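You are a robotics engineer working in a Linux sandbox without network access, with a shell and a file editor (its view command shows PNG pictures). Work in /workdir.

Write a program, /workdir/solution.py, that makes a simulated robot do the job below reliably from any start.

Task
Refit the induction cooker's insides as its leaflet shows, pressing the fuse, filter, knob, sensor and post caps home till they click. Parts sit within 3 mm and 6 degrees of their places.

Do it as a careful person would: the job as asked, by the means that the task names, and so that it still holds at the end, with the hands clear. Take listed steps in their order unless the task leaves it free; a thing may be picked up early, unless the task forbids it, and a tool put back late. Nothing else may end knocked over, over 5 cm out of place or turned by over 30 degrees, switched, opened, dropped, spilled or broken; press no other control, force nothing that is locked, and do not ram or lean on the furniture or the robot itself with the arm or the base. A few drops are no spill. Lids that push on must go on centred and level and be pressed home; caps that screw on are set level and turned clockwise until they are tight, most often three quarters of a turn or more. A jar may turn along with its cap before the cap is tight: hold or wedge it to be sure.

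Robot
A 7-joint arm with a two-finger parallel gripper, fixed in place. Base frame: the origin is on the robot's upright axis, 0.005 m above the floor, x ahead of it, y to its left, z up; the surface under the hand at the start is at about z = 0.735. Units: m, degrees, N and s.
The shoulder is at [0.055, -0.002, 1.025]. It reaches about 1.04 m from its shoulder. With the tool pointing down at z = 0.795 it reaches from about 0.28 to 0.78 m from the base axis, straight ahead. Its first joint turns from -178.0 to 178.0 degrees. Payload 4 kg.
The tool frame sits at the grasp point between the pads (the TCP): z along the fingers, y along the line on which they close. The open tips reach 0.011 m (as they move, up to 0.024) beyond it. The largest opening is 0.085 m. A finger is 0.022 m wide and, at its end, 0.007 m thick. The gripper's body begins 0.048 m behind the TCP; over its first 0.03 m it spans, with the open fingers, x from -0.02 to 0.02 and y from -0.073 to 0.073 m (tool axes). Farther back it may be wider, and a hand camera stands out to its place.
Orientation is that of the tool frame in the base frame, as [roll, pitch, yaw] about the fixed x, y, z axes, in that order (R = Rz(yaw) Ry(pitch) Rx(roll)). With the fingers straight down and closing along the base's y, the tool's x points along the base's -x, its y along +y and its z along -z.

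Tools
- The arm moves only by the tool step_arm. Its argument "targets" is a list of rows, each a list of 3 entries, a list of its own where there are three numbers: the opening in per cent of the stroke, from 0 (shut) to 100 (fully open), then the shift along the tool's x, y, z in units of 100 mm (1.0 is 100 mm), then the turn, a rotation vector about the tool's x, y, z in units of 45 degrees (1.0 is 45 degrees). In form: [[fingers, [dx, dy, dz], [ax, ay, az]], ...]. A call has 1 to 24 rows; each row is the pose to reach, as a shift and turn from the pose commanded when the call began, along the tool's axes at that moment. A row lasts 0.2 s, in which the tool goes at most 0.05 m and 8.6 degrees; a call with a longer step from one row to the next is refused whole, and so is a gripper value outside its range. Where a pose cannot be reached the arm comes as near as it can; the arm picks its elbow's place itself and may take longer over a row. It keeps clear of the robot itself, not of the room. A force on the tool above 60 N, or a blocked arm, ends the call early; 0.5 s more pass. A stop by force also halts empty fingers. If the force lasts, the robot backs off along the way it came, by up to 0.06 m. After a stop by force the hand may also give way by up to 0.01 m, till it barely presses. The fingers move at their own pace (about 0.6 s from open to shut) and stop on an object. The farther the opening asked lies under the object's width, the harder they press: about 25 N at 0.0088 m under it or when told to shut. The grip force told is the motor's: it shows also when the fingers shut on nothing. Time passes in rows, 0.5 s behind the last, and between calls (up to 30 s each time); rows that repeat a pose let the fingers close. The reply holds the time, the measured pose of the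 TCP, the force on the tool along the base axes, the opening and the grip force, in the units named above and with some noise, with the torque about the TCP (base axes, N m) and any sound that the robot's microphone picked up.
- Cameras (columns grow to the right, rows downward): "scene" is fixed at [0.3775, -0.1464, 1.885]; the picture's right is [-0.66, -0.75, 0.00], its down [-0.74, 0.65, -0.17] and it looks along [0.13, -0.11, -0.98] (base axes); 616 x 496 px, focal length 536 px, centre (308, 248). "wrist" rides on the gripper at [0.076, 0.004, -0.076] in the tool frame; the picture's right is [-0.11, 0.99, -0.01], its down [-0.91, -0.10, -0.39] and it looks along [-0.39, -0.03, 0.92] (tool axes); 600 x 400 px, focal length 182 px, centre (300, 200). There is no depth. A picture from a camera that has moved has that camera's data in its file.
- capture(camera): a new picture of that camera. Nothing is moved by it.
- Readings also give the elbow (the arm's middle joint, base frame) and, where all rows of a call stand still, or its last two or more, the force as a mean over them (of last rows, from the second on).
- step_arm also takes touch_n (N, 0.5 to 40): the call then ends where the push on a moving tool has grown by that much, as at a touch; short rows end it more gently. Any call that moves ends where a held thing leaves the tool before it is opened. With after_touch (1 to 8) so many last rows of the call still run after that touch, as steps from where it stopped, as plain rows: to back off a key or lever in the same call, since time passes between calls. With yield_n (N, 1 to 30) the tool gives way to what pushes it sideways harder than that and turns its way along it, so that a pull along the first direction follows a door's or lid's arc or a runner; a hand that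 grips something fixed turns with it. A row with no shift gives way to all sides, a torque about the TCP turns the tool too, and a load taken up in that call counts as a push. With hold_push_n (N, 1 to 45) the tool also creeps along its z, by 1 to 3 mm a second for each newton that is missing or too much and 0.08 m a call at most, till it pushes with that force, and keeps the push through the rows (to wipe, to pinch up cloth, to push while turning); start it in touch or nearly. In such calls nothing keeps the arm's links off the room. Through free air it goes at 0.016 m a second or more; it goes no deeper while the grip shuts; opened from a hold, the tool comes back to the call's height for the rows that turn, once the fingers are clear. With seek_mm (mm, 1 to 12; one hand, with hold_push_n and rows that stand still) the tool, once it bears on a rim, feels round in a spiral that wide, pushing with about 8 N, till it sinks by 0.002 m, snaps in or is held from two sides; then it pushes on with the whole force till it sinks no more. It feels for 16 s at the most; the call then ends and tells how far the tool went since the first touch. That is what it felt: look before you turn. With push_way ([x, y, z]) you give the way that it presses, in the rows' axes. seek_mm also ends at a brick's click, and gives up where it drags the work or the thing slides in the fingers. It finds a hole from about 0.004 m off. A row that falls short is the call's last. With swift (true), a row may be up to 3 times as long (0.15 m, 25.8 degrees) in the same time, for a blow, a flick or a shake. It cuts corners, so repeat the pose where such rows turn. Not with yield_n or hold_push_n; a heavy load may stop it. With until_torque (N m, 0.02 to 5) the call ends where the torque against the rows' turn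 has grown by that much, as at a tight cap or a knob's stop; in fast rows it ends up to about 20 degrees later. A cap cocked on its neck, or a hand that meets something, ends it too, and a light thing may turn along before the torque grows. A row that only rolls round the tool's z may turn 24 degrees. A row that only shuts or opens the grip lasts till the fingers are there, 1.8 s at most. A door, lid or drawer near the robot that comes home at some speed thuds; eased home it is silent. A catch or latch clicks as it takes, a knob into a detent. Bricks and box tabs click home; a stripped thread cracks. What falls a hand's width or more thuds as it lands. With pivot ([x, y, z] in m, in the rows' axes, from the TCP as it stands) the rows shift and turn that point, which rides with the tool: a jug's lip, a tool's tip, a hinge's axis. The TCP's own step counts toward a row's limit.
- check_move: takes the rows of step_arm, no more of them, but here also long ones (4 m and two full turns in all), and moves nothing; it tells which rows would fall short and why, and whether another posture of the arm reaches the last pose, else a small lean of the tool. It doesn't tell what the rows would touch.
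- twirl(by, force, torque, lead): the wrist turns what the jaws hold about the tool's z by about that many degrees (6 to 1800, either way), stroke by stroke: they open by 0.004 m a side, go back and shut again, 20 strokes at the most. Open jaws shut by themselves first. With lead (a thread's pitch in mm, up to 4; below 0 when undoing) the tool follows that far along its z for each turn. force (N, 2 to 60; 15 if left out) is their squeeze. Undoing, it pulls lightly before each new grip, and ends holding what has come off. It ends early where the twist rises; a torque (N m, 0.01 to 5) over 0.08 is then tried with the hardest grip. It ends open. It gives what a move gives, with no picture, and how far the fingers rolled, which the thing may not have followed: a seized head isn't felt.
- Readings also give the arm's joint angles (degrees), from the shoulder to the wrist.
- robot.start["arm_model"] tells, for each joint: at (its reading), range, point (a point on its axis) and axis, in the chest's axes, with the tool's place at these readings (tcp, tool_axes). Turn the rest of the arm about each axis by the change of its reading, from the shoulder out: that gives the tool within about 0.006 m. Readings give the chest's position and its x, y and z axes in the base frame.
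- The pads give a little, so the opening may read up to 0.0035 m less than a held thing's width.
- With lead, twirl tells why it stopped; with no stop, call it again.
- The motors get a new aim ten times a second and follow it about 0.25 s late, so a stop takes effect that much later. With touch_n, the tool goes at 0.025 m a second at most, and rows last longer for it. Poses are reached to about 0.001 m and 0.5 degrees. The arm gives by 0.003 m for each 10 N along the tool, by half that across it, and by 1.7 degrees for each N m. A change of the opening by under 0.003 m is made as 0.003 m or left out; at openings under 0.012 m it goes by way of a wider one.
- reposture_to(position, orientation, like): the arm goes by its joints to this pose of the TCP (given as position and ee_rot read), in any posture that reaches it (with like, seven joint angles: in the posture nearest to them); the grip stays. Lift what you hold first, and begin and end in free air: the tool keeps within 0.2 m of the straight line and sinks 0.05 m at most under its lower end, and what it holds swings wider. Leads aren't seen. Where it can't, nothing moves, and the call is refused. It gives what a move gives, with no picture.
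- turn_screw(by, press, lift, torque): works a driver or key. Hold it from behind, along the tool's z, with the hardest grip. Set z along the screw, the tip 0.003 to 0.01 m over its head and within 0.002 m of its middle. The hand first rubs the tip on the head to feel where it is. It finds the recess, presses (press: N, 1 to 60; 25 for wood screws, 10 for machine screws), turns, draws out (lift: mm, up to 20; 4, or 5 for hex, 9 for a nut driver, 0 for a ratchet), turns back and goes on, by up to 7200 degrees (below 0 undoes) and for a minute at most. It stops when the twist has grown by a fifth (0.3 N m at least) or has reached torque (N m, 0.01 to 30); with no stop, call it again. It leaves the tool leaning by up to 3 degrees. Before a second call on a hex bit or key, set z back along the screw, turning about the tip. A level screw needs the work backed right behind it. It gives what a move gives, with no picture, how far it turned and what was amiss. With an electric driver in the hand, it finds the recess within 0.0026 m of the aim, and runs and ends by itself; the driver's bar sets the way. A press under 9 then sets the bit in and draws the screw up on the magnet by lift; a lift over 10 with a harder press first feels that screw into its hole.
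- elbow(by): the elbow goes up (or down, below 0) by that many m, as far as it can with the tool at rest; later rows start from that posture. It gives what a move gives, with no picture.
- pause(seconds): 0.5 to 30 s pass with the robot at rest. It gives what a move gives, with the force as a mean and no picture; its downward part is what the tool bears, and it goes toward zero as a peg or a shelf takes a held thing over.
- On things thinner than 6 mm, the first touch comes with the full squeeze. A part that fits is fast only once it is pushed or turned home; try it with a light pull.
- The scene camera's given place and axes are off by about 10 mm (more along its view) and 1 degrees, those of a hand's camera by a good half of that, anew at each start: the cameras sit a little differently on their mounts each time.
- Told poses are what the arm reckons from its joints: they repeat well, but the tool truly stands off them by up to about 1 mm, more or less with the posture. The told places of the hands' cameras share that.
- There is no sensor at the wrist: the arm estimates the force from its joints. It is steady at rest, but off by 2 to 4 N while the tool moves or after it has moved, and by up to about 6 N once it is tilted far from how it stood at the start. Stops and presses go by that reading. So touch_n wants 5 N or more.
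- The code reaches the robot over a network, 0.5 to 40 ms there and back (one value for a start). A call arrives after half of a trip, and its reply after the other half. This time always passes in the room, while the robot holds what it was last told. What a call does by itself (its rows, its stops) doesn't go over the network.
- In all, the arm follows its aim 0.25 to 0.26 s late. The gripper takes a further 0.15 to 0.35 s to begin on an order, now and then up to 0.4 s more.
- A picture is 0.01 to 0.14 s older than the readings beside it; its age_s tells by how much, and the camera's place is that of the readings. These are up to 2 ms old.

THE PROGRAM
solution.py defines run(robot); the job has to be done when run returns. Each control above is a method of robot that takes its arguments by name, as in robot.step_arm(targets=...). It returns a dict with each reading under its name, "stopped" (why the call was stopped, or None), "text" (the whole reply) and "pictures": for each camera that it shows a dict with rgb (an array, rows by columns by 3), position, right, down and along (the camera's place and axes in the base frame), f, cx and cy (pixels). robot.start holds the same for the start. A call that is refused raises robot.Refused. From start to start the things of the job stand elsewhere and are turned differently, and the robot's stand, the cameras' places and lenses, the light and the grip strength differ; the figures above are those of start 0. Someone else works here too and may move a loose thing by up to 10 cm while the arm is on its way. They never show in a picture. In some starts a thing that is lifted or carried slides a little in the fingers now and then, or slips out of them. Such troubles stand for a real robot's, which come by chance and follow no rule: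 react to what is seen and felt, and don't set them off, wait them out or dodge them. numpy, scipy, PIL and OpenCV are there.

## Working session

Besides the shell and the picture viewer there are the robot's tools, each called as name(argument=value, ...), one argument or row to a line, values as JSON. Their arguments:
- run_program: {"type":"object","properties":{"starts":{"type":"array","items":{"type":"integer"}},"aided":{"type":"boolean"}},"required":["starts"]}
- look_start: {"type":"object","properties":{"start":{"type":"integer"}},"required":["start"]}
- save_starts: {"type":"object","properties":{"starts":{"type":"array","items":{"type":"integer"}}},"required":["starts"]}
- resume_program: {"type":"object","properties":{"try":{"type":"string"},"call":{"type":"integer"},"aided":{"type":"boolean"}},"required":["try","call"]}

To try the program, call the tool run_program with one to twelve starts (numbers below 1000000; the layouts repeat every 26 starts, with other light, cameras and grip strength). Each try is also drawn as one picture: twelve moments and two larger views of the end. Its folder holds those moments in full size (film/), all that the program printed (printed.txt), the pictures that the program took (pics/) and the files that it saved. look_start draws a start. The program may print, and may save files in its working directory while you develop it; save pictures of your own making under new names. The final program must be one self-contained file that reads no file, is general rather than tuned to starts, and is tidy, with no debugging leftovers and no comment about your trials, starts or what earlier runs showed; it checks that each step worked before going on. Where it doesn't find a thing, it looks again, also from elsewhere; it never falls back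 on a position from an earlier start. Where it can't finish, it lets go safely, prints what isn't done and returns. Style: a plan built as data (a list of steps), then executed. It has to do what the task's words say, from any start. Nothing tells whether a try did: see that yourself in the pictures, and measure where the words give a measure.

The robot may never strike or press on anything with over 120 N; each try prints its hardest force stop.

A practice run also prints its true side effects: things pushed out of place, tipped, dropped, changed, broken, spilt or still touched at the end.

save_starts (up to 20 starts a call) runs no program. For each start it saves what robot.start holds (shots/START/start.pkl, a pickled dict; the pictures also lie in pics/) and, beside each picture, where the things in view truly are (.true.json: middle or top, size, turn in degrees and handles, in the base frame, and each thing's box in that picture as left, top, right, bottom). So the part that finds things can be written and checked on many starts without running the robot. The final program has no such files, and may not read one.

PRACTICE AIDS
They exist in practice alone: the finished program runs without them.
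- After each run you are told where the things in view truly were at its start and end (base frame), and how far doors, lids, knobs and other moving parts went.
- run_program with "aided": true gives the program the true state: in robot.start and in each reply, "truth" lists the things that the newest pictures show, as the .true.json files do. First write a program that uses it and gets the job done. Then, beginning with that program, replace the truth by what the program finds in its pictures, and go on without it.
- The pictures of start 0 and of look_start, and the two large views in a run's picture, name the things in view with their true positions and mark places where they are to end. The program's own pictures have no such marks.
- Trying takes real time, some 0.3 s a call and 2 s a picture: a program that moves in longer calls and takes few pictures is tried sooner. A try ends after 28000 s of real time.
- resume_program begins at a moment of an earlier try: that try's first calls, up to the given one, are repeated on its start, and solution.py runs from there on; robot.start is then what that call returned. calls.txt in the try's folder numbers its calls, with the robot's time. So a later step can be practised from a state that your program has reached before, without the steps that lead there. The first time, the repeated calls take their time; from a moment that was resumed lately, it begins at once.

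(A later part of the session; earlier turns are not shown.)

```bash
cd /workdir && cat src/b_models.py src/c_view.py && diff src/c_view.py /tmp/c_view.py; cat dev/xlib.py
```

```text
# ---------------------------------------------------------------- the cooker's parts, at nominal size

COLOURS = dict(table=(170, 145, 120), black=(52, 52, 54), white=(200, 197, 190), green=(45, 125, 62),
               blue=(55, 95, 165), red=(200, 48, 48), yellow=(205, 160, 35), copper=(150, 68, 28),
               brass=(170, 130, 40), wood=(140, 88, 42), metal=None, hole=None)
POSTS = ((-88, 33), (88, 33), (0, -81))
COIL_Y = 9
BOTH = (-1, 1)


def pin(x, y, r, z0, z1, taper):
    return [rod(x, y, r, z0, z1 - taper, "metal", n=16), rod(x, y, r, z1 - taper, z1, "metal", 0.6 * r, n=16)]


def eyelet(x, y):
    return [rod(x, y, 4.75, 2, 2, "white"), rod(x, y, 3, 2.02, 2.02, "hole")]


def chassis_shape():
    solids = [box(0, 0, 240, 280, 4, 8, "black"), box(0, 138.6, 240, 2.8, 8, 29.7, "black"),
              box(0, -138.6, 234.4, 2.8, 8, 16.7, "black"), box(0, 0, 160, 200, 0, 4, "black")]
    solids += [rod(x, y, 5.4, 8, 14, "black", n=16) for x in (-85, 0, 85) for y in (58, 118)]
    solids += [box(x, -117, 3.6, 23.6, 8, 13.8, "black") for x in (-35, 45)]
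    for k in BOTH:
        solids += [box(118.6 * k, -1.4, 2.8, 277.2, 8, 23.7, "black"), rod(68 * k, -117, 5.4, 8, 14, "black", n=16),
                   box(55 + 24.45 * k, -35, 2.1, 28.8, 8, 17, "white"), box(55, -35 + 15.45 * k, 51, 2.1, 8, 17, "white")]
        solids += pin(85 * k, 58, 2.5, 14, 23, 2) + pin(68 * k, -117, 2.5, 14, 23, 2)
        solids += pin(-55 + 22.5 * k, -35 + 22.5 * k, 2, 8, 22, 1.5)
    for x, y in POSTS:
        solids += [rod(x, y, 6.9, 8, 18, "black", n=16)] + pin(x, y, 3.5, 18, 60, 3)
    return Shape(solids)


def power_board_shape():
    solids = [box(0, 0, 190, 80, 0, 2, "green"), box(12, 18, 29.6, 17.6, 2, 27.3, "black"),
              box(12, -16, 29.6, 17.6, 2, 27.3, "black"), rod(62, 19, 13.6, 2, 16.4, "copper"),
              box(-48, -21, 11.8, 9.8, 2, 12.6, "yellow"), box(-71, -20.2, 17.7, 7.6, 2, 5.3, "black"),
              rod(-28, -22, 3, 2, 13.6, "metal", n=16), rod(85.8, 25.7, 4.6, 2, 16.6, "metal", n=16),
              rod(85.6, 7.5, 3.3, 2, 13.8, "metal", n=16)]
    for k in BOTH:
        solids += eyelet(85 * k, -30) + pin(-50 + 33 * k, 16, 1.9, 2, 13.6, 1.5)
        solids += [box(58 + 14 * k, -17, 5.8, 10.4, 2, 6.4, "brass"), box(58 + 21.1 * k, -17, 2.6, 7, 2, 11, "brass")]
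        solids += [box(58 + 14 * k, -17 + 6.5 * j, 5.8, 2.6, 2, 13, "brass") for j in BOTH]
    return Shape(solids)


def display_board_shape():
    solids = [box(0, 0, 150, 30, 0, 2, "blue"), box(-8, 0, 41.7, 17.6, 2, 15.9, "metal"),
              box(-8, 0, 41.6, 17.5, 15.9, 15.9, "black"), box(45, 0, 11.6, 11.6, 2, 8, "metal"),
              rod(45, 0, 2.9, 8, 17, "metal", n=16), rod(45, 0, 2.9, 17, 19, "metal", 2, n=16)]
    for k in BOTH:
        solids += eyelet(68 * k, 0) + [box(-47.5 + 6.5 * k, 0, 5.5, 5.5, 2, 5, "metal")]
    return Shape(solids)


def coil_shape():
    solids = [rod(0, 0, 74.9, 0, 4.7, "black", n=48), rod(0, 0, 70, 4.7, 8, "copper", n=48),
              rod(0, 0, 22.5, 8, 8, "black"), rod(0, 0, 15.9, 4.7, 17.6, "black"), rod(0, 0, 6.2, 17.6, 17.6, "hole")]
    for x, y in POSTS:
        r = np.hypot(x, y - COIL_Y)
        ear = prism(np.vstack([arc(r, 0, 10, -90, 90, 9), [(72, 10), (72, -10)]]), 0, 4.7, "black")
        solids += moved(at(yaw=heading((x, y - COIL_Y))), ear, rod(r, 0, 4.1, 4.7, 4.7, "hole"))
    for a in range(30, 360, 60):
        solids += moved(at(yaw=a), box(45, 0, 58, 2.8, 8, 8.6, "black"))
    return Shape(solids)


def heat_sink_shape():
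    return Shape([box(0, 0, 77.7, 35.9, 0, 3.9, "metal", 2)] + [rod(33 * k, 0, 2.5, 3.9, 3.9, "hole") for k in BOTH]
                 + [box(6.89 * (k - 3.5), 0, 1.5, 35.8, 3.9, 24.9, "metal") for k in range(8)])


def fan_shape():
    return Shape([box(0, 0, 55.8, 55.8, 0, 17.8, "black", 3.9), rod(0, 0, 24.9, 17.8, 17.8, "hole"),
                  rod(0, 0, 9, 17.82, 17.82, "red")]
                 + [rod(22.5 * k, 22.5 * j, 2.5, 17.8, 17.8, "hole") for k in BOTH for j in BOTH], 0.7)


def fuse_shape():
    return Shape(moved(turned(y=90), rod(0, 0, 4.8, -10, 10, "white"), rod(0, 0, 4.8, 10, 18.8, "metal"),
                       rod(0, 0, 4.8, -18.8, -10, "metal")), 0.5)


def cradle_shape():
    return Shape([box(0, 0, 50, 36, 0, 3.8, "wood")]
                 + [box(15 * k, 7 * j, 5.8, 2.7, 3.8, 13, "wood") for k in BOTH for j in BOTH])


def sensor_shape():
    return Shape([rod(0, 0, 5.3, 0, 8.2, "black"), rod(0, 0, 11, 8.2, 15.5, "white"),
                  rod(0, 0, 11, 15.5, 18, "white", 10.1), rod(0, 0, 6, 18, 18, "metal")], 0.5)


def leaflet_shape():
    card = [box(0, 150, 400, 290, -3, 0, "white"), box(113.5, 49, 56, 64, 0, 0, "black"),
            prism(np.array([(-84, 36), (-25, 17), (7, 68), (-51, 88)]), 0, 0, "black"),
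            prism(np.array([(-189, 200), (-143, 186), (-119, 226), (-163, 241)]), 0, 0, "black")]
    return Shape(moved(turned(x=59), *card), 2)


# ---------------------------------------------------------------- pictures and edge fitting

def tone(rgb):
    """Log brightness, red over green and blue over yellow; shade changes only the first."""
    r, g, b = np.moveaxis(np.log(np.maximum(rgb, 0) + np.float32(12)), -1, 0)
    return np.stack([(r + g + b) / 3, r - g, b - (r + g) / 2], -1)


TONE_WEIGHT = np.array([0.5, 1, 1])
CONTRAST = np.array([[(tone(np.array(a)) - tone(np.array(b))) * TONE_WEIGHT if a and b else np.zeros(3)
                      for b in COLOURS.values()] for a in COLOURS.values()])
EDGE_NOISE = 0.5


def sample(image, pixels, how=cv2.INTER_LINEAR):
    return cv2.remap(image, pixels.astype(np.float32), None, how)


class Body:
    """A shape at a pose."""

    def __init__(self, shape, where, scale=1.0):
        self.shape, self.pose, self.scale = shape, where, scale

    @property
    def frame(self):
        return self.pose * [self.scale, self.scale, self.scale, 1]

    @property
    def middle(self):
        return apply(self.frame, self.shape.middle)

    def posed(self, where):
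        return Body(self.shape, where, self.scale)

    def cast(self, eye, rays):
        back = inv(self.frame)
        depth, solid, normal = self.shape.cast(apply(back, eye), rays @ back[:3, :3].T)
        return depth, solid, normal @ self.pose[:3, :3].T

    def gap(self, points, limit):
        return self.shape.gap(apply(inv(self.frame), points), limit / self.scale) * self.scale


class View:
    """A picture.  Its lens (shift, turn, focal length and centre) corrects the camera's told data."""

    def __init__(self, picture, lens, hand=None):
        self.rgb, self.lens, self.hand = picture["rgb"].astype(np.float32), lens, hand
        self.told = pose(np.array(picture["position"]) * 1000)
        self.told[:3, :3] = Rotation.from_matrix(np.array([picture[k] for k in ("right", "down", "along")]).T).as_matrix()
        self.optics = np.array([picture["f"], picture["cx"] - 0.5, picture["cy"] - 0.5])

    def camera(self, lens=None):
        lens = self.lens if lens is None else lens
        f, cx, cy = self.optics + lens[6:]
        return np.array([[f, 0, cx, 0], [0, f, cy, 0], [0, 0, 1, 0]]) @ inv(self.told @ pose(lens[:3], lens[3:6]))

    @property
    def eye(self):
        return apply(self.told, self.lens[:3])

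    def rays(self, pixels, lens=None):
        return np.c_[pixels, np.ones(len(pixels))] @ inv(self.camera(lens)[:, :3]).T

    def shows(self, pixels, margin=4):
        return ((pixels > margin) & (pixels < np.array(self.rgb.shape[1::-1]) - 1 - margin)).all(-1)

    def trace(self, pixels, bodies):
        """What the pixels would show of the bodies: depth, body's number, colour's number and normal."""
        rays, n = self.rays(pixels), len(pixels)
        depth, owner, colour, normal = np.full(n, 1e5), np.full(n, -1), np.zeros(n, int), np.zeros((n, 3))
        for k, body in enumerate(bodies):
            t, solid, face = body.cast(self.eye, rays)
            first = t < depth
            colours = np.array([list(COLOURS).index(s.colour) for s in body.shape.solids])
            depth[first], owner[first], colour[first], normal[first] = t[first], k, colours[solid[first]], face[first]
        return depth, owner, colour, normal


class Outline:
    """The points on a body's edges that a view should show, with the change of colour expected across them."""

    def __init__(self, body, view, others=(), pitch=1.5):
        shape, P = body.shape, view.camera() @ body.frame
        sight = apply(inv(body.frame), view.eye) - shape.points
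        a, b = (sight * shape.face_a).sum(1) > 0, (sight * shape.face_b).sum(1) > 0
        index = np.flatnonzero((a != b) | (a & shape.creased))
        pixels = project(P, shape.points[index])
        step = project(P, shape.points[index] + shape.tangents[index] * shape.spacing) - pixels
        keep = view.shows(pixels) & (shape.rank[index] * pitch < norm(step, axis=1))
        points, pixels, across = shape.points[index[keep]], pixels[keep], unit(step[keep])[:, ::-1] * [1, -1]
        bodies = [body, *others] + ([view.hand] if view.hand not in (None, body) else [])
        traced = view.trace(np.vstack([pixels + 0.2 * across, pixels - 0.2 * across]), bodies)
        depth, owner, colour, normal = (v.reshape(2, len(points), *v.shape[1:]) for v in traced)
        distance = apply(P, points)[:, 2]
        slack = 2.5 * distance / view.optics[0]
        differs = ((colour[0] != colour[1]) | ((normal[0] * normal[1]).sum(1) < 0.8)
                   | (abs(depth[0] - depth[1]) > 4 * slack))
        keep = differs & ((owner == 0) & (abs(depth - distance) < slack)).any(0) & (depth > distance - slack).all(0)
        self.view, self.points, self.across, self.index = view, points[keep], across[keep], index
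        self.colours = colour[:, keep]

    def match(self, P, window):
        """For each point, the likeliest edge within the window (pixels) and how much it is to be trusted."""
        pixels = project(P, self.points)
        if not len(pixels):
            return pixels, np.zeros(0)
        steps = np.arange(-np.ceil(2 * window) - 3, np.ceil(2 * window) + 4) / 2
        line = pixels[:, None] + steps[:, None] * self.across[:, None]
        along = self.across[:, None, ::-1] * [0.5, -0.5]
        profile = sum(sample(self.view.rgb, line + k * along, cv2.INTER_CUBIC) for k in (-1, 1)) / 2
        slope = norm(profile[:, 2:] - profile[:, :-2], axis=2)
        before, here, after = slope[:, :-2], slope[:, 1:-1], slope[:, 2:]
        tones = tone(profile)
        change = (tones[:, 4:] - tones[:, :-4]) * TONE_WEIGHT
        expected = CONTRAST[self.colours[0], self.colours[1]]
        agrees = np.where(expected.any(1)[:, None], np.clip(2 * (unit(change) * unit(expected)[:, None]).sum(2) - 0.4, 0, 1), 1)
        strength = here ** 2 / (here ** 2 + (6 + 0.1 * profile[:, 2:-2].mean(2)) ** 2)
        trust = ((here >= before) & (here > after)) * strength * agrees
        best = np.arange(len(pixels)), (trust * np.sqrt(here) * np.exp(-(steps[2:-2] / window) ** 2)).argmax(1)
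        bend = np.minimum(before[best] - 2 * here[best] + after[best], -1e-6)
        offset = steps[2:-2][best[1]] + np.clip((before[best] - after[best]) / bend / 4, -0.25, 0.25)
        return pixels + offset[:, None] * self.across, trust[best] ** 2


def fit_edges(outlines, cameras, x, spread, windows):
    """Adjust x, expected within spread of 0, till the outlines lie on edges under the projections cameras(x).

    Returns x, its covariance and, for each outline, how well each of its points is borne out.
    """
    x, spread = np.array(x, float), np.array(spread, float)
    for window in windows:
        start = np.array(cameras(x))
        slopes = np.stack([(np.array(cameras(x + 1e-3 * e)) - start) / 1e-3 for e in np.eye(len(x))], -1)
        rows, misses, trusts = [], [], []
        for outline, P, slope in zip(outlines, start, slopes):
            found, trust = outline.match(P, window)
            points, pixels = np.c_[outline.points, np.ones(len(found))], project(P, outline.points)
            line = np.c_[outline.across, -(outline.across * pixels).sum(1)] / (points @ P[2])[:, None]
            rows.append((line[:, :, None] * points[:, None]).reshape(-1, 12) @ slope.reshape(12, -1))
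            misses.append(((found - pixels) * outline.across).sum(1))
            trusts.append(trust)
        J, miss, trust, step = np.vstack(rows), np.hstack(misses), np.hstack(trusts), 0 * x
        for _ in range(5):
            weight = trust / (1 + ((miss - J @ step) / (0.6 * window)) ** 2) ** 2 / EDGE_NOISE ** 2
            covariance = inv((J.T * weight) @ J + np.diag(spread ** -2))
            step = covariance @ (J.T @ (weight * miss) - x / spread ** 2)
        x += step
    return x, covariance, [np.sqrt(t) * np.exp(-((m - r @ step) / 0.7) ** 2) for r, m, t in zip(rows, misses, trusts)]
115c115,116
<         slope = norm(profile[:, 2:] - profile[:, :-2], axis=2)
---
>         light = np.maximum(profile, 0) ** 2 / (2 * np.maximum(profile.mean((1, 2), keepdims=True), 20))
>         slope = norm(light[:, 2:] - light[:, :-2], axis=2)
import numpy as np, pickle, time, os, sys
from scipy.spatial.transform import Rotation as Ro
np.set_printoptions(precision=2,suppress=True,linewidth=200)
AX=np.array([0.06,0.0])
def pose(r): return np.array(r['position']), Ro.from_euler('xyz',r['ee_rot'],degrees=True).as_matrix()
def Rz(a): return Ro.from_euler('z',a,degrees=True).as_matrix()
def wrap(a): return (a+180)%360-180
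def down(yaw,pitch=0):
    return Rz(yaw)@np.diag([1.,-1,-1])@Ro.from_euler('y',pitch,degrees=True).as_matrix()
def cyl(p,R):
    az=np.degrees(np.arctan2(*(p[:2]-AX)[::-1])); L=Rz(-az)@R
    ax=np.cross([0,0,-1],L[:,2]); n=np.linalg.norm(ax); t=ax/max(n,1e-12)*np.degrees(np.arctan2(n,-L[2,2]))
    F=Ro.from_rotvec(-t,degrees=True).as_matrix()@L
    return np.array([az,np.linalg.norm(p[:2]-AX),p[2],np.degrees(np.arctan2(F[1,0],F[0,0])),t[0],t[1]])
def uncyl(c):
    return np.r_[AX,c[2]]+Rz(c[0])[:,0]*c[1], Rz(c[0])@Ro.from_rotvec([c[4],c[5],0],degrees=True).as_matrix()@down(c[3])
def reach(p,R):
    w=p-R[:,2]*0.3095
    return np.linalg.norm(w-np.r_[AX,1.025])
class A:
    def __init__(s,robot): s.r=robot; s.last=robot.start; s.g=100; s.p,s.R=pose(s.last); s.log=[]; s.v=False
    def show(s,tag=''):
        pp,RR=pose(s.last)
        print(tag,(pp-s.p)*1000,Ro.from_matrix(s.R.T@RR).as_rotvec(degrees=True),s.last['joint angles'],s.last['stopped'],s.last['wrist_force'],s.last['time_s'])
    def path(s,ps,**k):
        for i in range(0,len(ps),24):
            ch=ps[i:i+24]
            rows=[[s.g,list(s.R.T@(p-s.p)/0.1),list(Ro.from_matrix(s.R.T@R).as_rotvec(degrees=True)/45)] for p,R in ch]
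            s.last=s.r.step_arm(targets=rows,**k); s.p,s.R=ch[-1]
            if s.v or s.last['stopped']: s.show()
            if s.last['stopped'] or np.linalg.norm(pose(s.last)[0]-s.p)>0.005:
                print(s.last['text']); s.p,s.R=pose(s.last); return
    def go(s,p,R,**k):
        a=cyl(s.p,s.R); j7=s.last['joint angles'][6]; a[3]=j7+wrap(a[3]-j7); b=cyl(np.array(p),R)
        n=1
        while True:
            ps=[uncyl(a+(b-a)*i/n) for i in range(n+1)]
            m=max(max(np.linalg.norm(u[0]-v[0])/.045,Ro.from_matrix(u[1].T@v[1]).magnitude()/np.radians(8.2)) for u,v in zip(ps,ps[1:]))
            if m<=1: break
            n=max(n+1,int(n*m))
        s.path(ps[1:],**k)
    def pause(s,t=.5):
        s.last=s.r.pause(seconds=t)
        if s.v: s.show('  pause')
    def cap(s,c='wrist',tag=''):
        r=dict(s.r.capture(camera=c)); r['tag']=tag; r['last']={k:v for k,v in s.last.items() if k!='pictures'}; s.log.append(r); return r
    def home(s):
        c=cyl(s.p,s.R); 
        p,R=uncyl([-45,0.42,1.03,0,0,0])
        try:
            s.last=s.r.reposture_to(position=list(p),orientation=list(Ro.from_matrix(R).as_euler('xyz',degrees=True)),like=[-45,18,0,88,0,74,0]); s.p,s.R=p,R; s.show('home')
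        except s.r.Refused as e: print('refused',e)
```

```bash
cd /workdir && cat solution.py && cat dev/cal1.py dev/refine.py dev/sheet.py dev/crop.py; ls runs/006_start7 runs/006_start7/pics
```

```text
import numpy as np, pickle, time, os, sys
from scipy.spatial.transform import Rotation as Ro
np.set_printoptions(precision=2,suppress=True,linewidth=200)
AX=np.array([0.06,0.0])
def pose(r): return np.array(r['position']), Ro.from_euler('xyz',r['ee_rot'],degrees=True).as_matrix()
def Rz(a): return Ro.from_euler('z',a,degrees=True).as_matrix()
def wrap(a): return (a+180)%360-180
def down(yaw,pitch=0):
    return Rz(yaw)@np.diag([1.,-1,-1])@Ro.from_euler('y',pitch,degrees=True).as_matrix()
def cyl(p,R):
    az=np.degrees(np.arctan2(*(p[:2]-AX)[::-1])); L=Rz(-az)@R
    ax=np.cross([0,0,-1],L[:,2]); n=np.linalg.norm(ax); t=ax/max(n,1e-12)*np.degrees(np.arctan2(n,-L[2,2]))
    F=Ro.from_rotvec(-t,degrees=True).as_matrix()@L
    return np.array([az,np.linalg.norm(p[:2]-AX),p[2],np.degrees(np.arctan2(F[1,0],F[0,0])),t[0],t[1]])
def uncyl(c):
    return np.r_[AX,c[2]]+Rz(c[0])[:,0]*c[1], Rz(c[0])@Ro.from_rotvec([c[4],c[5],0],degrees=True).as_matrix()@down(c[3])
def reach(p,R):
    w=p-R[:,2]*0.3095
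    return np.linalg.norm(w-np.r_[AX,1.025])
class A:
    def __init__(s,robot): s.r=robot; s.last=robot.start; s.g=100; s.p,s.R=pose(s.last); s.log=[]; s.v=False
    def show(s,tag=''):
        pp,RR=pose(s.last)
        print(tag,(pp-s.p)*1000,Ro.from_matrix(s.R.T@RR).as_rotvec(degrees=True),s.last['joint angles'],s.last['stopped'],s.last['wrist_force'],s.last['time_s'])
    def path(s,ps,**k):
        for i in range(0,len(ps),24):
            ch=ps[i:i+24]
            rows=[[s.g,list(s.R.T@(p-s.p)/0.1),list(Ro.from_matrix(s.R.T@R).as_rotvec(degrees=True)/45)] for p,R in ch]
            s.last=s.r.step_arm(targets=rows,**k); s.p,s.R=ch[-1]
            if s.v or s.last['stopped']: s.show()
            if s.last['stopped'] or np.linalg.norm(pose(s.last)[0]-s.p)>0.005:
                print(s.last['text']); s.p,s.R=pose(s.last); return
    def go(s,p,R,**k):
        a=cyl(s.p,s.R); j7=s.last['joint angles'][6]; a[3]=j7+wrap(a[3]-j7); b=cyl(np.array(p),R)
        n=1
        while True:
            ps=[uncyl(a+(b-a)*i/n) for i in range(n+1)]
            m=max(max(np.linalg.norm(u[0]-v[0])/.045,Ro.from_matrix(u[1].T@v[1]).magnitude()/np.radians(8.2)) for u,v in zip(ps,ps[1:]))
            if m<=1: break
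            n=max(n+1,int(n*m))
        s.path(ps[1:],**k)
    def pause(s,t=.5):
        s.last=s.r.pause(seconds=t)
        if s.v: s.show('  pause')
    def cap(s,c='wrist',tag=''):
        r=dict(s.r.capture(camera=c)); r['tag']=tag; r['last']={k:v for k,v in s.last.items() if k!='pictures'}; s.log.append(r); return r
    def home(s):
        c=cyl(s.p,s.R); 
        p,R=uncyl([-45,0.42,1.03,0,0,0])
        try:
            s.last=s.r.reposture_to(position=list(p),orientation=list(Ro.from_matrix(R).as_euler('xyz',degrees=True)),like=[-45,18,0,88,0,74,0]); s.p,s.R=p,R; s.show('home')
        except s.r.Refused as e: print('refused',e)
def run(robot):
    T=robot.start['truth']
    a=A(robot); a.home()
    a.go(*uncyl([25,.33,1.08,0,0,0])); a.cap('scene',tag='park')
    a.go(*uncyl([-110,.33,1.08,0,0,0])); a.cap('scene',tag='park2')
    a.go(*uncyl([-45,.42,1.03,0,0,0]))
    z0=T[0]['foot_top_z'][0]
    c=np.array(T[0]['centre']); az=np.degrees(np.arctan2(*(c[:2]-AX)[::-1]))
    c=c-Rz(az)[:,0]*.03
    for (y,pitch,h,off),g in zip(((-150,0,.2,.05),(-150,-25,.12,-.03),(-90,0,.12,.05),(-60,-25,.13,-.03),(0,20,.13,.1),(0,0,.18,.02),(60,-25,.13,-.03),(90,0,.12,.05),(150,-25,.12,-.03),(150,0,.1,.05)),[100]*10):
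        a.go(np.r_[c[:2],z0+h]-Rz(az+y)[:,0]*off,down(az+y,pitch)); a.pause(); a.cap(tag='cal')
    a.go(np.r_[c[:2]-Rz(az)[:2,0]*.03,z0+.15],down(az+160,-50))
    for g in (100,75,50,30,15,0):
        a.g=g; a.path([(a.p,a.R)]*3); a.pause(); a.cap(tag='hand'); print(g,a.last['gripper_width'],a.last['finger_force'],end='; ')
    a.cap('scene',tag='side')
    a.go(np.r_[T[0]['centre'][:2],z0+.12],down(az+90)); a.go(a.p-[0,0,.075],a.R)
    p0=a.p
    a.path([(p0-[0,0,.001*k],a.R) for k in range(1,25)],touch_n=6); a.pause(); a.cap(tag='touch'); print(a.last['position'],a.last['wrist_force'],z0)
    a.path([(a.p+[0,0,.02],a.R)]*3); a.show('lift')
    a.go(a.p+[0,0,.1],a.R); a.g=100
    for o in T[1:]:
        c=np.array(o['centre']); az=np.degrees(np.arctan2(*(c[:2]-AX)[::-1])); r=np.linalg.norm(c[:2]-AX)
        p,R=uncyl([az,min(r,.68),z0+.11,90 if r<.68 else 160,0,0]); a.go(p,R); a.pause(); a.cap(tag=o['name'])
    pickle.dump((dict(robot.start),a.log),open('log.pkl','wb'))
import pickle,sys
for f in('a_geom','b_models','c_view'): exec(open(f'src/{f}.py').read())
np.set_printoptions(precision=2,suppress=True,linewidth=200)
def match_views(views):
    sift=cv2.SIFT_create(1500,contrastThreshold=.02,enable_precise_upscale=True);F=[]
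    mask=cv2.erode((np.max([v.rgb.max(2) for v in views],0)>90).astype(np.uint8),np.ones((9,9)))
    for v in views:
        k,d=sift.detectAndCompute(v.rgb.mean(2).astype(np.uint8),mask);F.append((np.array([a.pt for a in k]),np.sqrt(d/d.sum(1,keepdims=True))))
    out=[]
    for i,j in itertools.combinations(range(len(views)),2):
        a,b=views[i],views[j];N=unit(np.cross(a.rays(F[i][0]),b.eye-a.eye))
        s=F[i][1]@F[j][1].T*(abs(N@unit(b.rays(F[j][0])).T)<.1);m=s.argmax(1);ss=np.sort(s,1)
        g=(ss[:,-1]>.9)&(1-ss[:,-1]<.55*(1-ss[:,-2]))&(norm(F[i][0]-F[j][0][m],axis=1)>5)
        if norm(b.eye-a.eye)>25: out.append((a,F[i][0][g],b,F[j][0][m[g]]))
    return out
SH={'cooker chassis':chassis_shape(),'power board':power_board_shape(),'display board':display_board_shape(),'induction coil':coil_shape(),'cooling fan':fan_shape()}
for d in sys.argv[1:]:
    st,L=pickle.load(open(d+'/log.pkl','rb'));lens=np.zeros(9)
    V=[View(l['pictures']['wrist'],lens) for l in L if l['tag'] in('cal','cooker chassis')]
    M=match_views(V)
    def res(x):
        l=np.r_[x,np.zeros(9-len(x))];r=[]
        for a,u,b,w in M:
            t=unit(apply(b.told,l[:3])-apply(a.told,l[:3]));p,q=unit(a.rays(u,l)),unit(b.rays(w,l))
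            r.append(180*(np.cross(p,q)@t)/np.hypot(norm(np.cross(p,t),axis=1),norm(np.cross(q,t),axis=1)))
        return np.r_[np.hstack(r),x/np.array([6,6,8,.7,.7,.7,2,1,1])[:len(x)]*.2]
    for n in(6,9):
        x=np.zeros(n)
        for fs in(3,1,.25): x=least_squares(res,x,loss='cauchy',f_scale=fs).x
        print(d,'sift',sum(len(m[1]) for m in M),x,np.median(abs(res(x))))
    lens[:]=x;T=st['truth'];S=(T[0]['size'][0]+T[0]['size'][1])/.52;Z=T[0]['foot_top_z'][0]*1000
    B=[Body(SH[o['name']],at(o['centre'][0]*1000,o['centre'][1]*1000,Z,o['yaw'])@at(y=12*S*('coil' in o['name'])),S) for o in T if o['name'] in SH]
    B0=[b.pose for b in B]
    for win in([4,3,2],[2,1.5,1],[1,1]):
        O=[(k,Outline(b,v,[o for o in B if o is not b])) for k,b in enumerate(B) for v in V if norm(v.eye-b.middle)<380]
        def fr(x): return [Body(b.shape,b.pose@at(*x[10+4*k:14+4*k]),b.scale+x[9]/100) for k,b in enumerate(B)]
        def cams(x): F=fr(x);return [o.view.camera(x[:9])@F[k].frame for k,o in O]
        x,cov,sup=fit_edges([o for k,o in O],cams,np.r_[lens,np.zeros(1+4*len(B))],[6,6,8,.7,.7,.7,3,3,3,5]+[9]*4*len(B),win);lens[:]=x[:9];B=fr(x)
    print('  edge',lens,np.sqrt(np.diag(cov))[:10],'%.4f %.4f'%(B[0].scale,S),np.hstack(sup).mean());print('  ',*[b.pose[:3,3]-p[:3,3] for b,p in zip(B,B0)])
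    pickle.dump((lens,B[0].scale,B[0].pose),open(d+'/lens.pkl','wb'))
import pickle,sys
exec(open('src/a_geom.py').read());exec(open('src/c_view.py').read());exec(open('dev/pmodels.py').read())
np.set_printoptions(precision=2,suppress=True,linewidth=200)
COLOURS=dict(table=(170,140,110),black=(50,50,52),metal=None,white=(200,195,185),green=(45,120,60),hole=None,brass=(170,130,40),copper=(160,70,25),yellow=(200,160,30),blue=(55,90,160),red=(200,45,45),wood=(140,85,40))
TONE_WEIGHT=np.array([.5,1,1]);EDGE_NOISE=.5
CONTRAST=np.array([[(tone(np.array(a))-tone(np.array(b)))*TONE_WEIGHT if a and b else np.zeros(3) for b in COLOURS.values()] for a in COLOURS.values()])
def draw(view,body,outl,N=450,half=None,c=None,sup=None):
    P=view.camera();c=body.middle if c is None else c;half=half or norm(body.shape.high-body.shape.low)*.56
    z=c-view.eye;D=norm(z);z/=D;x=unit(np.cross(z,[0,.01,1.]));y=np.cross(z,x);f=N/2*D/half
    H=P[:,:3]@np.array([x,y,z]).T@inv(np.array([[f,0,N/2],[0,f,N/2],[0,0,1]]))
    im=cv2.warpPerspective((255*(view.rgb[:,:,::-1]/255)**.7).astype(np.uint8),H,(N,N),flags=cv2.INTER_CUBIC|cv2.WARP_INVERSE_MAP)
    for k,u in enumerate(project(inv(H)@P@body.frame,outl.points)):
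        if 0<=u.min() and u.max()<N-1: im[int(u[1]+.5),int(u[0]+.5)]=(0,255,0) if sup is None or sup[k]>.4 else (255,0,255)
    return im
if __name__=='__main__':
  d='runs/005_start18'
  st,L=pickle.load(open(d+'/log.pkl','rb'));(C,R),g=pickle.load(open(d+'/ba.pkl','rb'));S=1.052;Z=734;ims=[]
  for name in sys.argv[2:]:
    o=[t for t in st['truth'] if name in t['name']][0];V=[]
    for i,l in enumerate(L):
        if l['tag']==o['name'] or name=='chassis' and l['tag'] in('heat sensor','heat sink'):
            v=View(l['pictures']['wrist'],np.r_[np.zeros(6),g[6:9]]);v.told[:3,:3]=R[i];v.told[:3,3]=C[i];V.append(v)
    T=at(o['centre'][0]*1000,o['centre'][1]*1000,Z,o['yaw'])@at(y=12*S*(name=='coil'))
    par={};fn=globals()[name];mk=lambda q:Shape(fn(q.setdefault));sh=mk(par);par0=dict(par);keys=list(par)
    for it,win in enumerate([3,2,2,3,3,2.5,2,2,1.5,1.5,1,1,1]):
        sh=mk(par);b=Body(sh,T,S);O=[Outline(b,v,pitch=1) for v in V]
        x,_,sup=fit_edges(O,lambda x:[v.camera()@b.posed(T@pose(x[:3],x[3:])).frame for v in V],np.zeros(6),[5,5,.05 if name in('cap','knob','sleeve','sensor') else 1,.05,.05,5],[win]);T=T@pose(x[:3],x[3:]);b.pose=T
        if it<3: continue
        if name in('chassis','power','coil','display'):
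          for v,ol in zip(V,O): v.lens[:6]=fit_edges([ol],lambda x:[v.camera(np.r_[x,v.lens[6:]])@b.frame],v.lens[:6],[.1]*3+[.02]*3,[win])[0]
        from scipy.spatial import cKDTree
        tr=cKDTree(sh.points);dP=[];e=sh.along.astype(int);fr=(sh.along%1)[:,None]
        for k in keys:
            E=(mk({**par,k:par[k]+1e-3}).edges-sh.edges)[e]/1e-3;dP.append(E[:,0]*(1-fr)+E[:,1]*fr)
        dP=np.array(dP);J=[];r=[];w=[]
        for v,ol in zip(V,O):
            P=v.camera()@b.frame;f,t=ol.match(P,win);u=project(P,ol.points);i=tr.query(ol.points)[1]
            J.append((((project(P,ol.points+dP[:,i]*1e-3)-u)/1e-3)*ol.across).sum(2).T);r.append(((f-u)*ol.across).sum(1));w.append(t)
        J=np.vstack(J);r=np.hstack(r);t=np.hstack(w);dx=np.zeros(len(keys))
        for _ in range(5):
            w=t/(1+((r-J@dx)/(.6*win))**2)**2/.25;cov=inv((J.T*w)@J+np.eye(len(keys))/1);dx=cov@(J.T@(w*r))
        for k,a in zip(keys,dx): par[k]+=a
    print(name,T[:3,3],turn_of(T),'sup %.2f'%np.hstack(sup).mean(),' '.join('%s=%.2f%s'%(k,par[k],'?' if s>.15 else '') for k,s in zip(keys,np.sqrt(np.diag(cov)))))
    N=int(sys.argv[1])
    for i in np.linspace(0,len(V)-1,4 if N==900 else 3).round().astype(int) if name!='chassis' else (0,3,6,8): ims.append(draw(V[i],b,O[i],N,sup=sup[i],half=150 if name=='chassis' else None))
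  c=1800//N
  while len(ims)%c: ims.append(ims[0]*0)
  cv2.imwrite('v/a.png',np.vstack([np.hstack(ims[i:i+c]) for i in range(0,len(ims),c)]))
import sys,cv2,numpy as np
# usage: sheet.py out cols scale rot files...
out,cols,sc,rot=sys.argv[1],int(sys.argv[2]),float(sys.argv[3]),int(sys.argv[4])
ims=[]
for f in sys.argv[5:]:
    im=cv2.imread(f)
    if rot: im=im[::-1,::-1]
    im=cv2.resize(im,None,fx=sc,fy=sc,interpolation=cv2.INTER_CUBIC if sc>=1 else cv2.INTER_AREA)
    cv2.putText(im,f.split('/')[-1][:-4],(5,15),0,.5,(0,255,255),1)
    ims.append(im)
H=max(i.shape[0] for i in ims);W=max(i.shape[1] for i in ims)
ims=[cv2.copyMakeBorder(i,0,H-i.shape[0],0,W-i.shape[1],cv2.BORDER_CONSTANT) for i in ims]
while len(ims)%cols: ims.append(ims[0]*0)
cv2.imwrite(out,np.vstack([np.hstack(ims[r:r+cols]) for r in range(0,len(ims),cols)]))
import pickle,cv2,numpy as np,sys
st,L=pickle.load(open(sys.argv[1]+'/log.pkl','rb'))
def virt(p,c,half,N):
    Rc=np.array([p['right'],p['down'],p['along']]);z=c-p['position'];D=np.linalg.norm(z);z/=D
    x=np.cross(z,[0,0,1.]);x/=np.linalg.norm(x);y=np.cross(z,x)
    f=N/2*D/half
    K=np.array([[p['f'],0,p['cx']-.5],[0,p['f'],p['cy']-.5],[0,0,1]]);Kv=np.array([[f,0,N/2],[0,f,N/2],[0,0,1]])
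    return cv2.warpPerspective(p['rgb'][:,:,::-1],K@Rc@np.array([x,y,z]).T@np.linalg.inv(Kv),(N,N),flags=cv2.INTER_CUBIC|cv2.WARP_INVERSE_MAP)
rows=[];N=int(sys.argv[3]);n=int(sys.argv[4])
for name in sys.argv[5:]:
    o=[t for t in st['truth'] if name in t['name']][0]
    V=[l['pictures']['wrist'] for l in L if l['tag']==o['name']]
    idx=np.linspace(0,len(V)-1,n).round().astype(int)
    rows+=[virt(V[i],np.array(o['centre']),max(o['size'])*.6+.008,N) for i in idx]
c=1800//N
cv2.imwrite(sys.argv[2],np.vstack([np.hstack(rows[i:i+c]) for i in range(0,len(rows),c)]))
runs/006_start7:
calls.txt
film
film.png
lens.pkl
lens2.pkl
lens3.pkl
log.pkl
pics
printed.txt
solution.py

runs/006_start7/pics:
000_scene.json
000_scene.png
000_wrist.json
000_wrist.png
004_scene.json
004_scene.png
006_scene.json
006_scene.png
011_wrist.json
011_wrist.png
014_wrist.json
014_wrist.png
018_wrist.json
018_wrist.png
021_wrist.json
021_wrist.png
025_wrist.json
025_wrist.png
028_wrist.json
028_wrist.png
032_wrist.json
032_wrist.png
035_wrist.json
035_wrist.png
039_wrist.json
039_wrist.png
042_wrist.json
042_wrist.png
047_wrist.json
047_wrist.png
050_wrist.json
050_wrist.png
054_wrist.json
054_wrist.png
057_wrist.json
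057_wrist.png
061_wrist.json
061_wrist.png
064_wrist.json
064_wrist.png
065_scene.json
065_scene.png
071_wrist.json
071_wrist.png
077_wrist.json
077_wrist.png
080_wrist.json
080_wrist.png
084_wrist.json
084_wrist.png
087_wrist.json
087_wrist.png
091_wrist.json
091_wrist.png
095_wrist.json
095_wrist.png
098_wrist.json
098_wrist.png
102_wrist.json
102_wrist.png
105_wrist.json
105_wrist.png
109_wrist.json
109_wrist.png
112_wrist.json
112_wrist.png
116_wrist.json
116_wrist.png
119_wrist.json
119_wrist.png
123_wrist.json
123_wrist.png
126_wrist.json
126_wrist.png
```

View /workdir/start0/pics/000_scene.png

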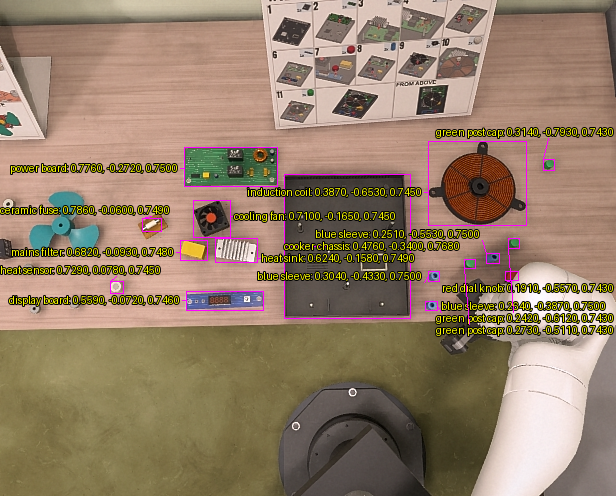

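```bash
cd /workdir && cp /tmp/c_view.py src/c_view.py && P=runs/006_start7/pics && python dev/sheet.py v/a.png 3 1 0 $P/047_wrist.png $P/050_wrist.png $P/054_wrist.png $P/057_wrist.png $P/061_wrist.png $P/064_wrist.png $P/077_wrist.png $P/091_wrist.png $P/102_wrist.png
```

```text
(no output)
```

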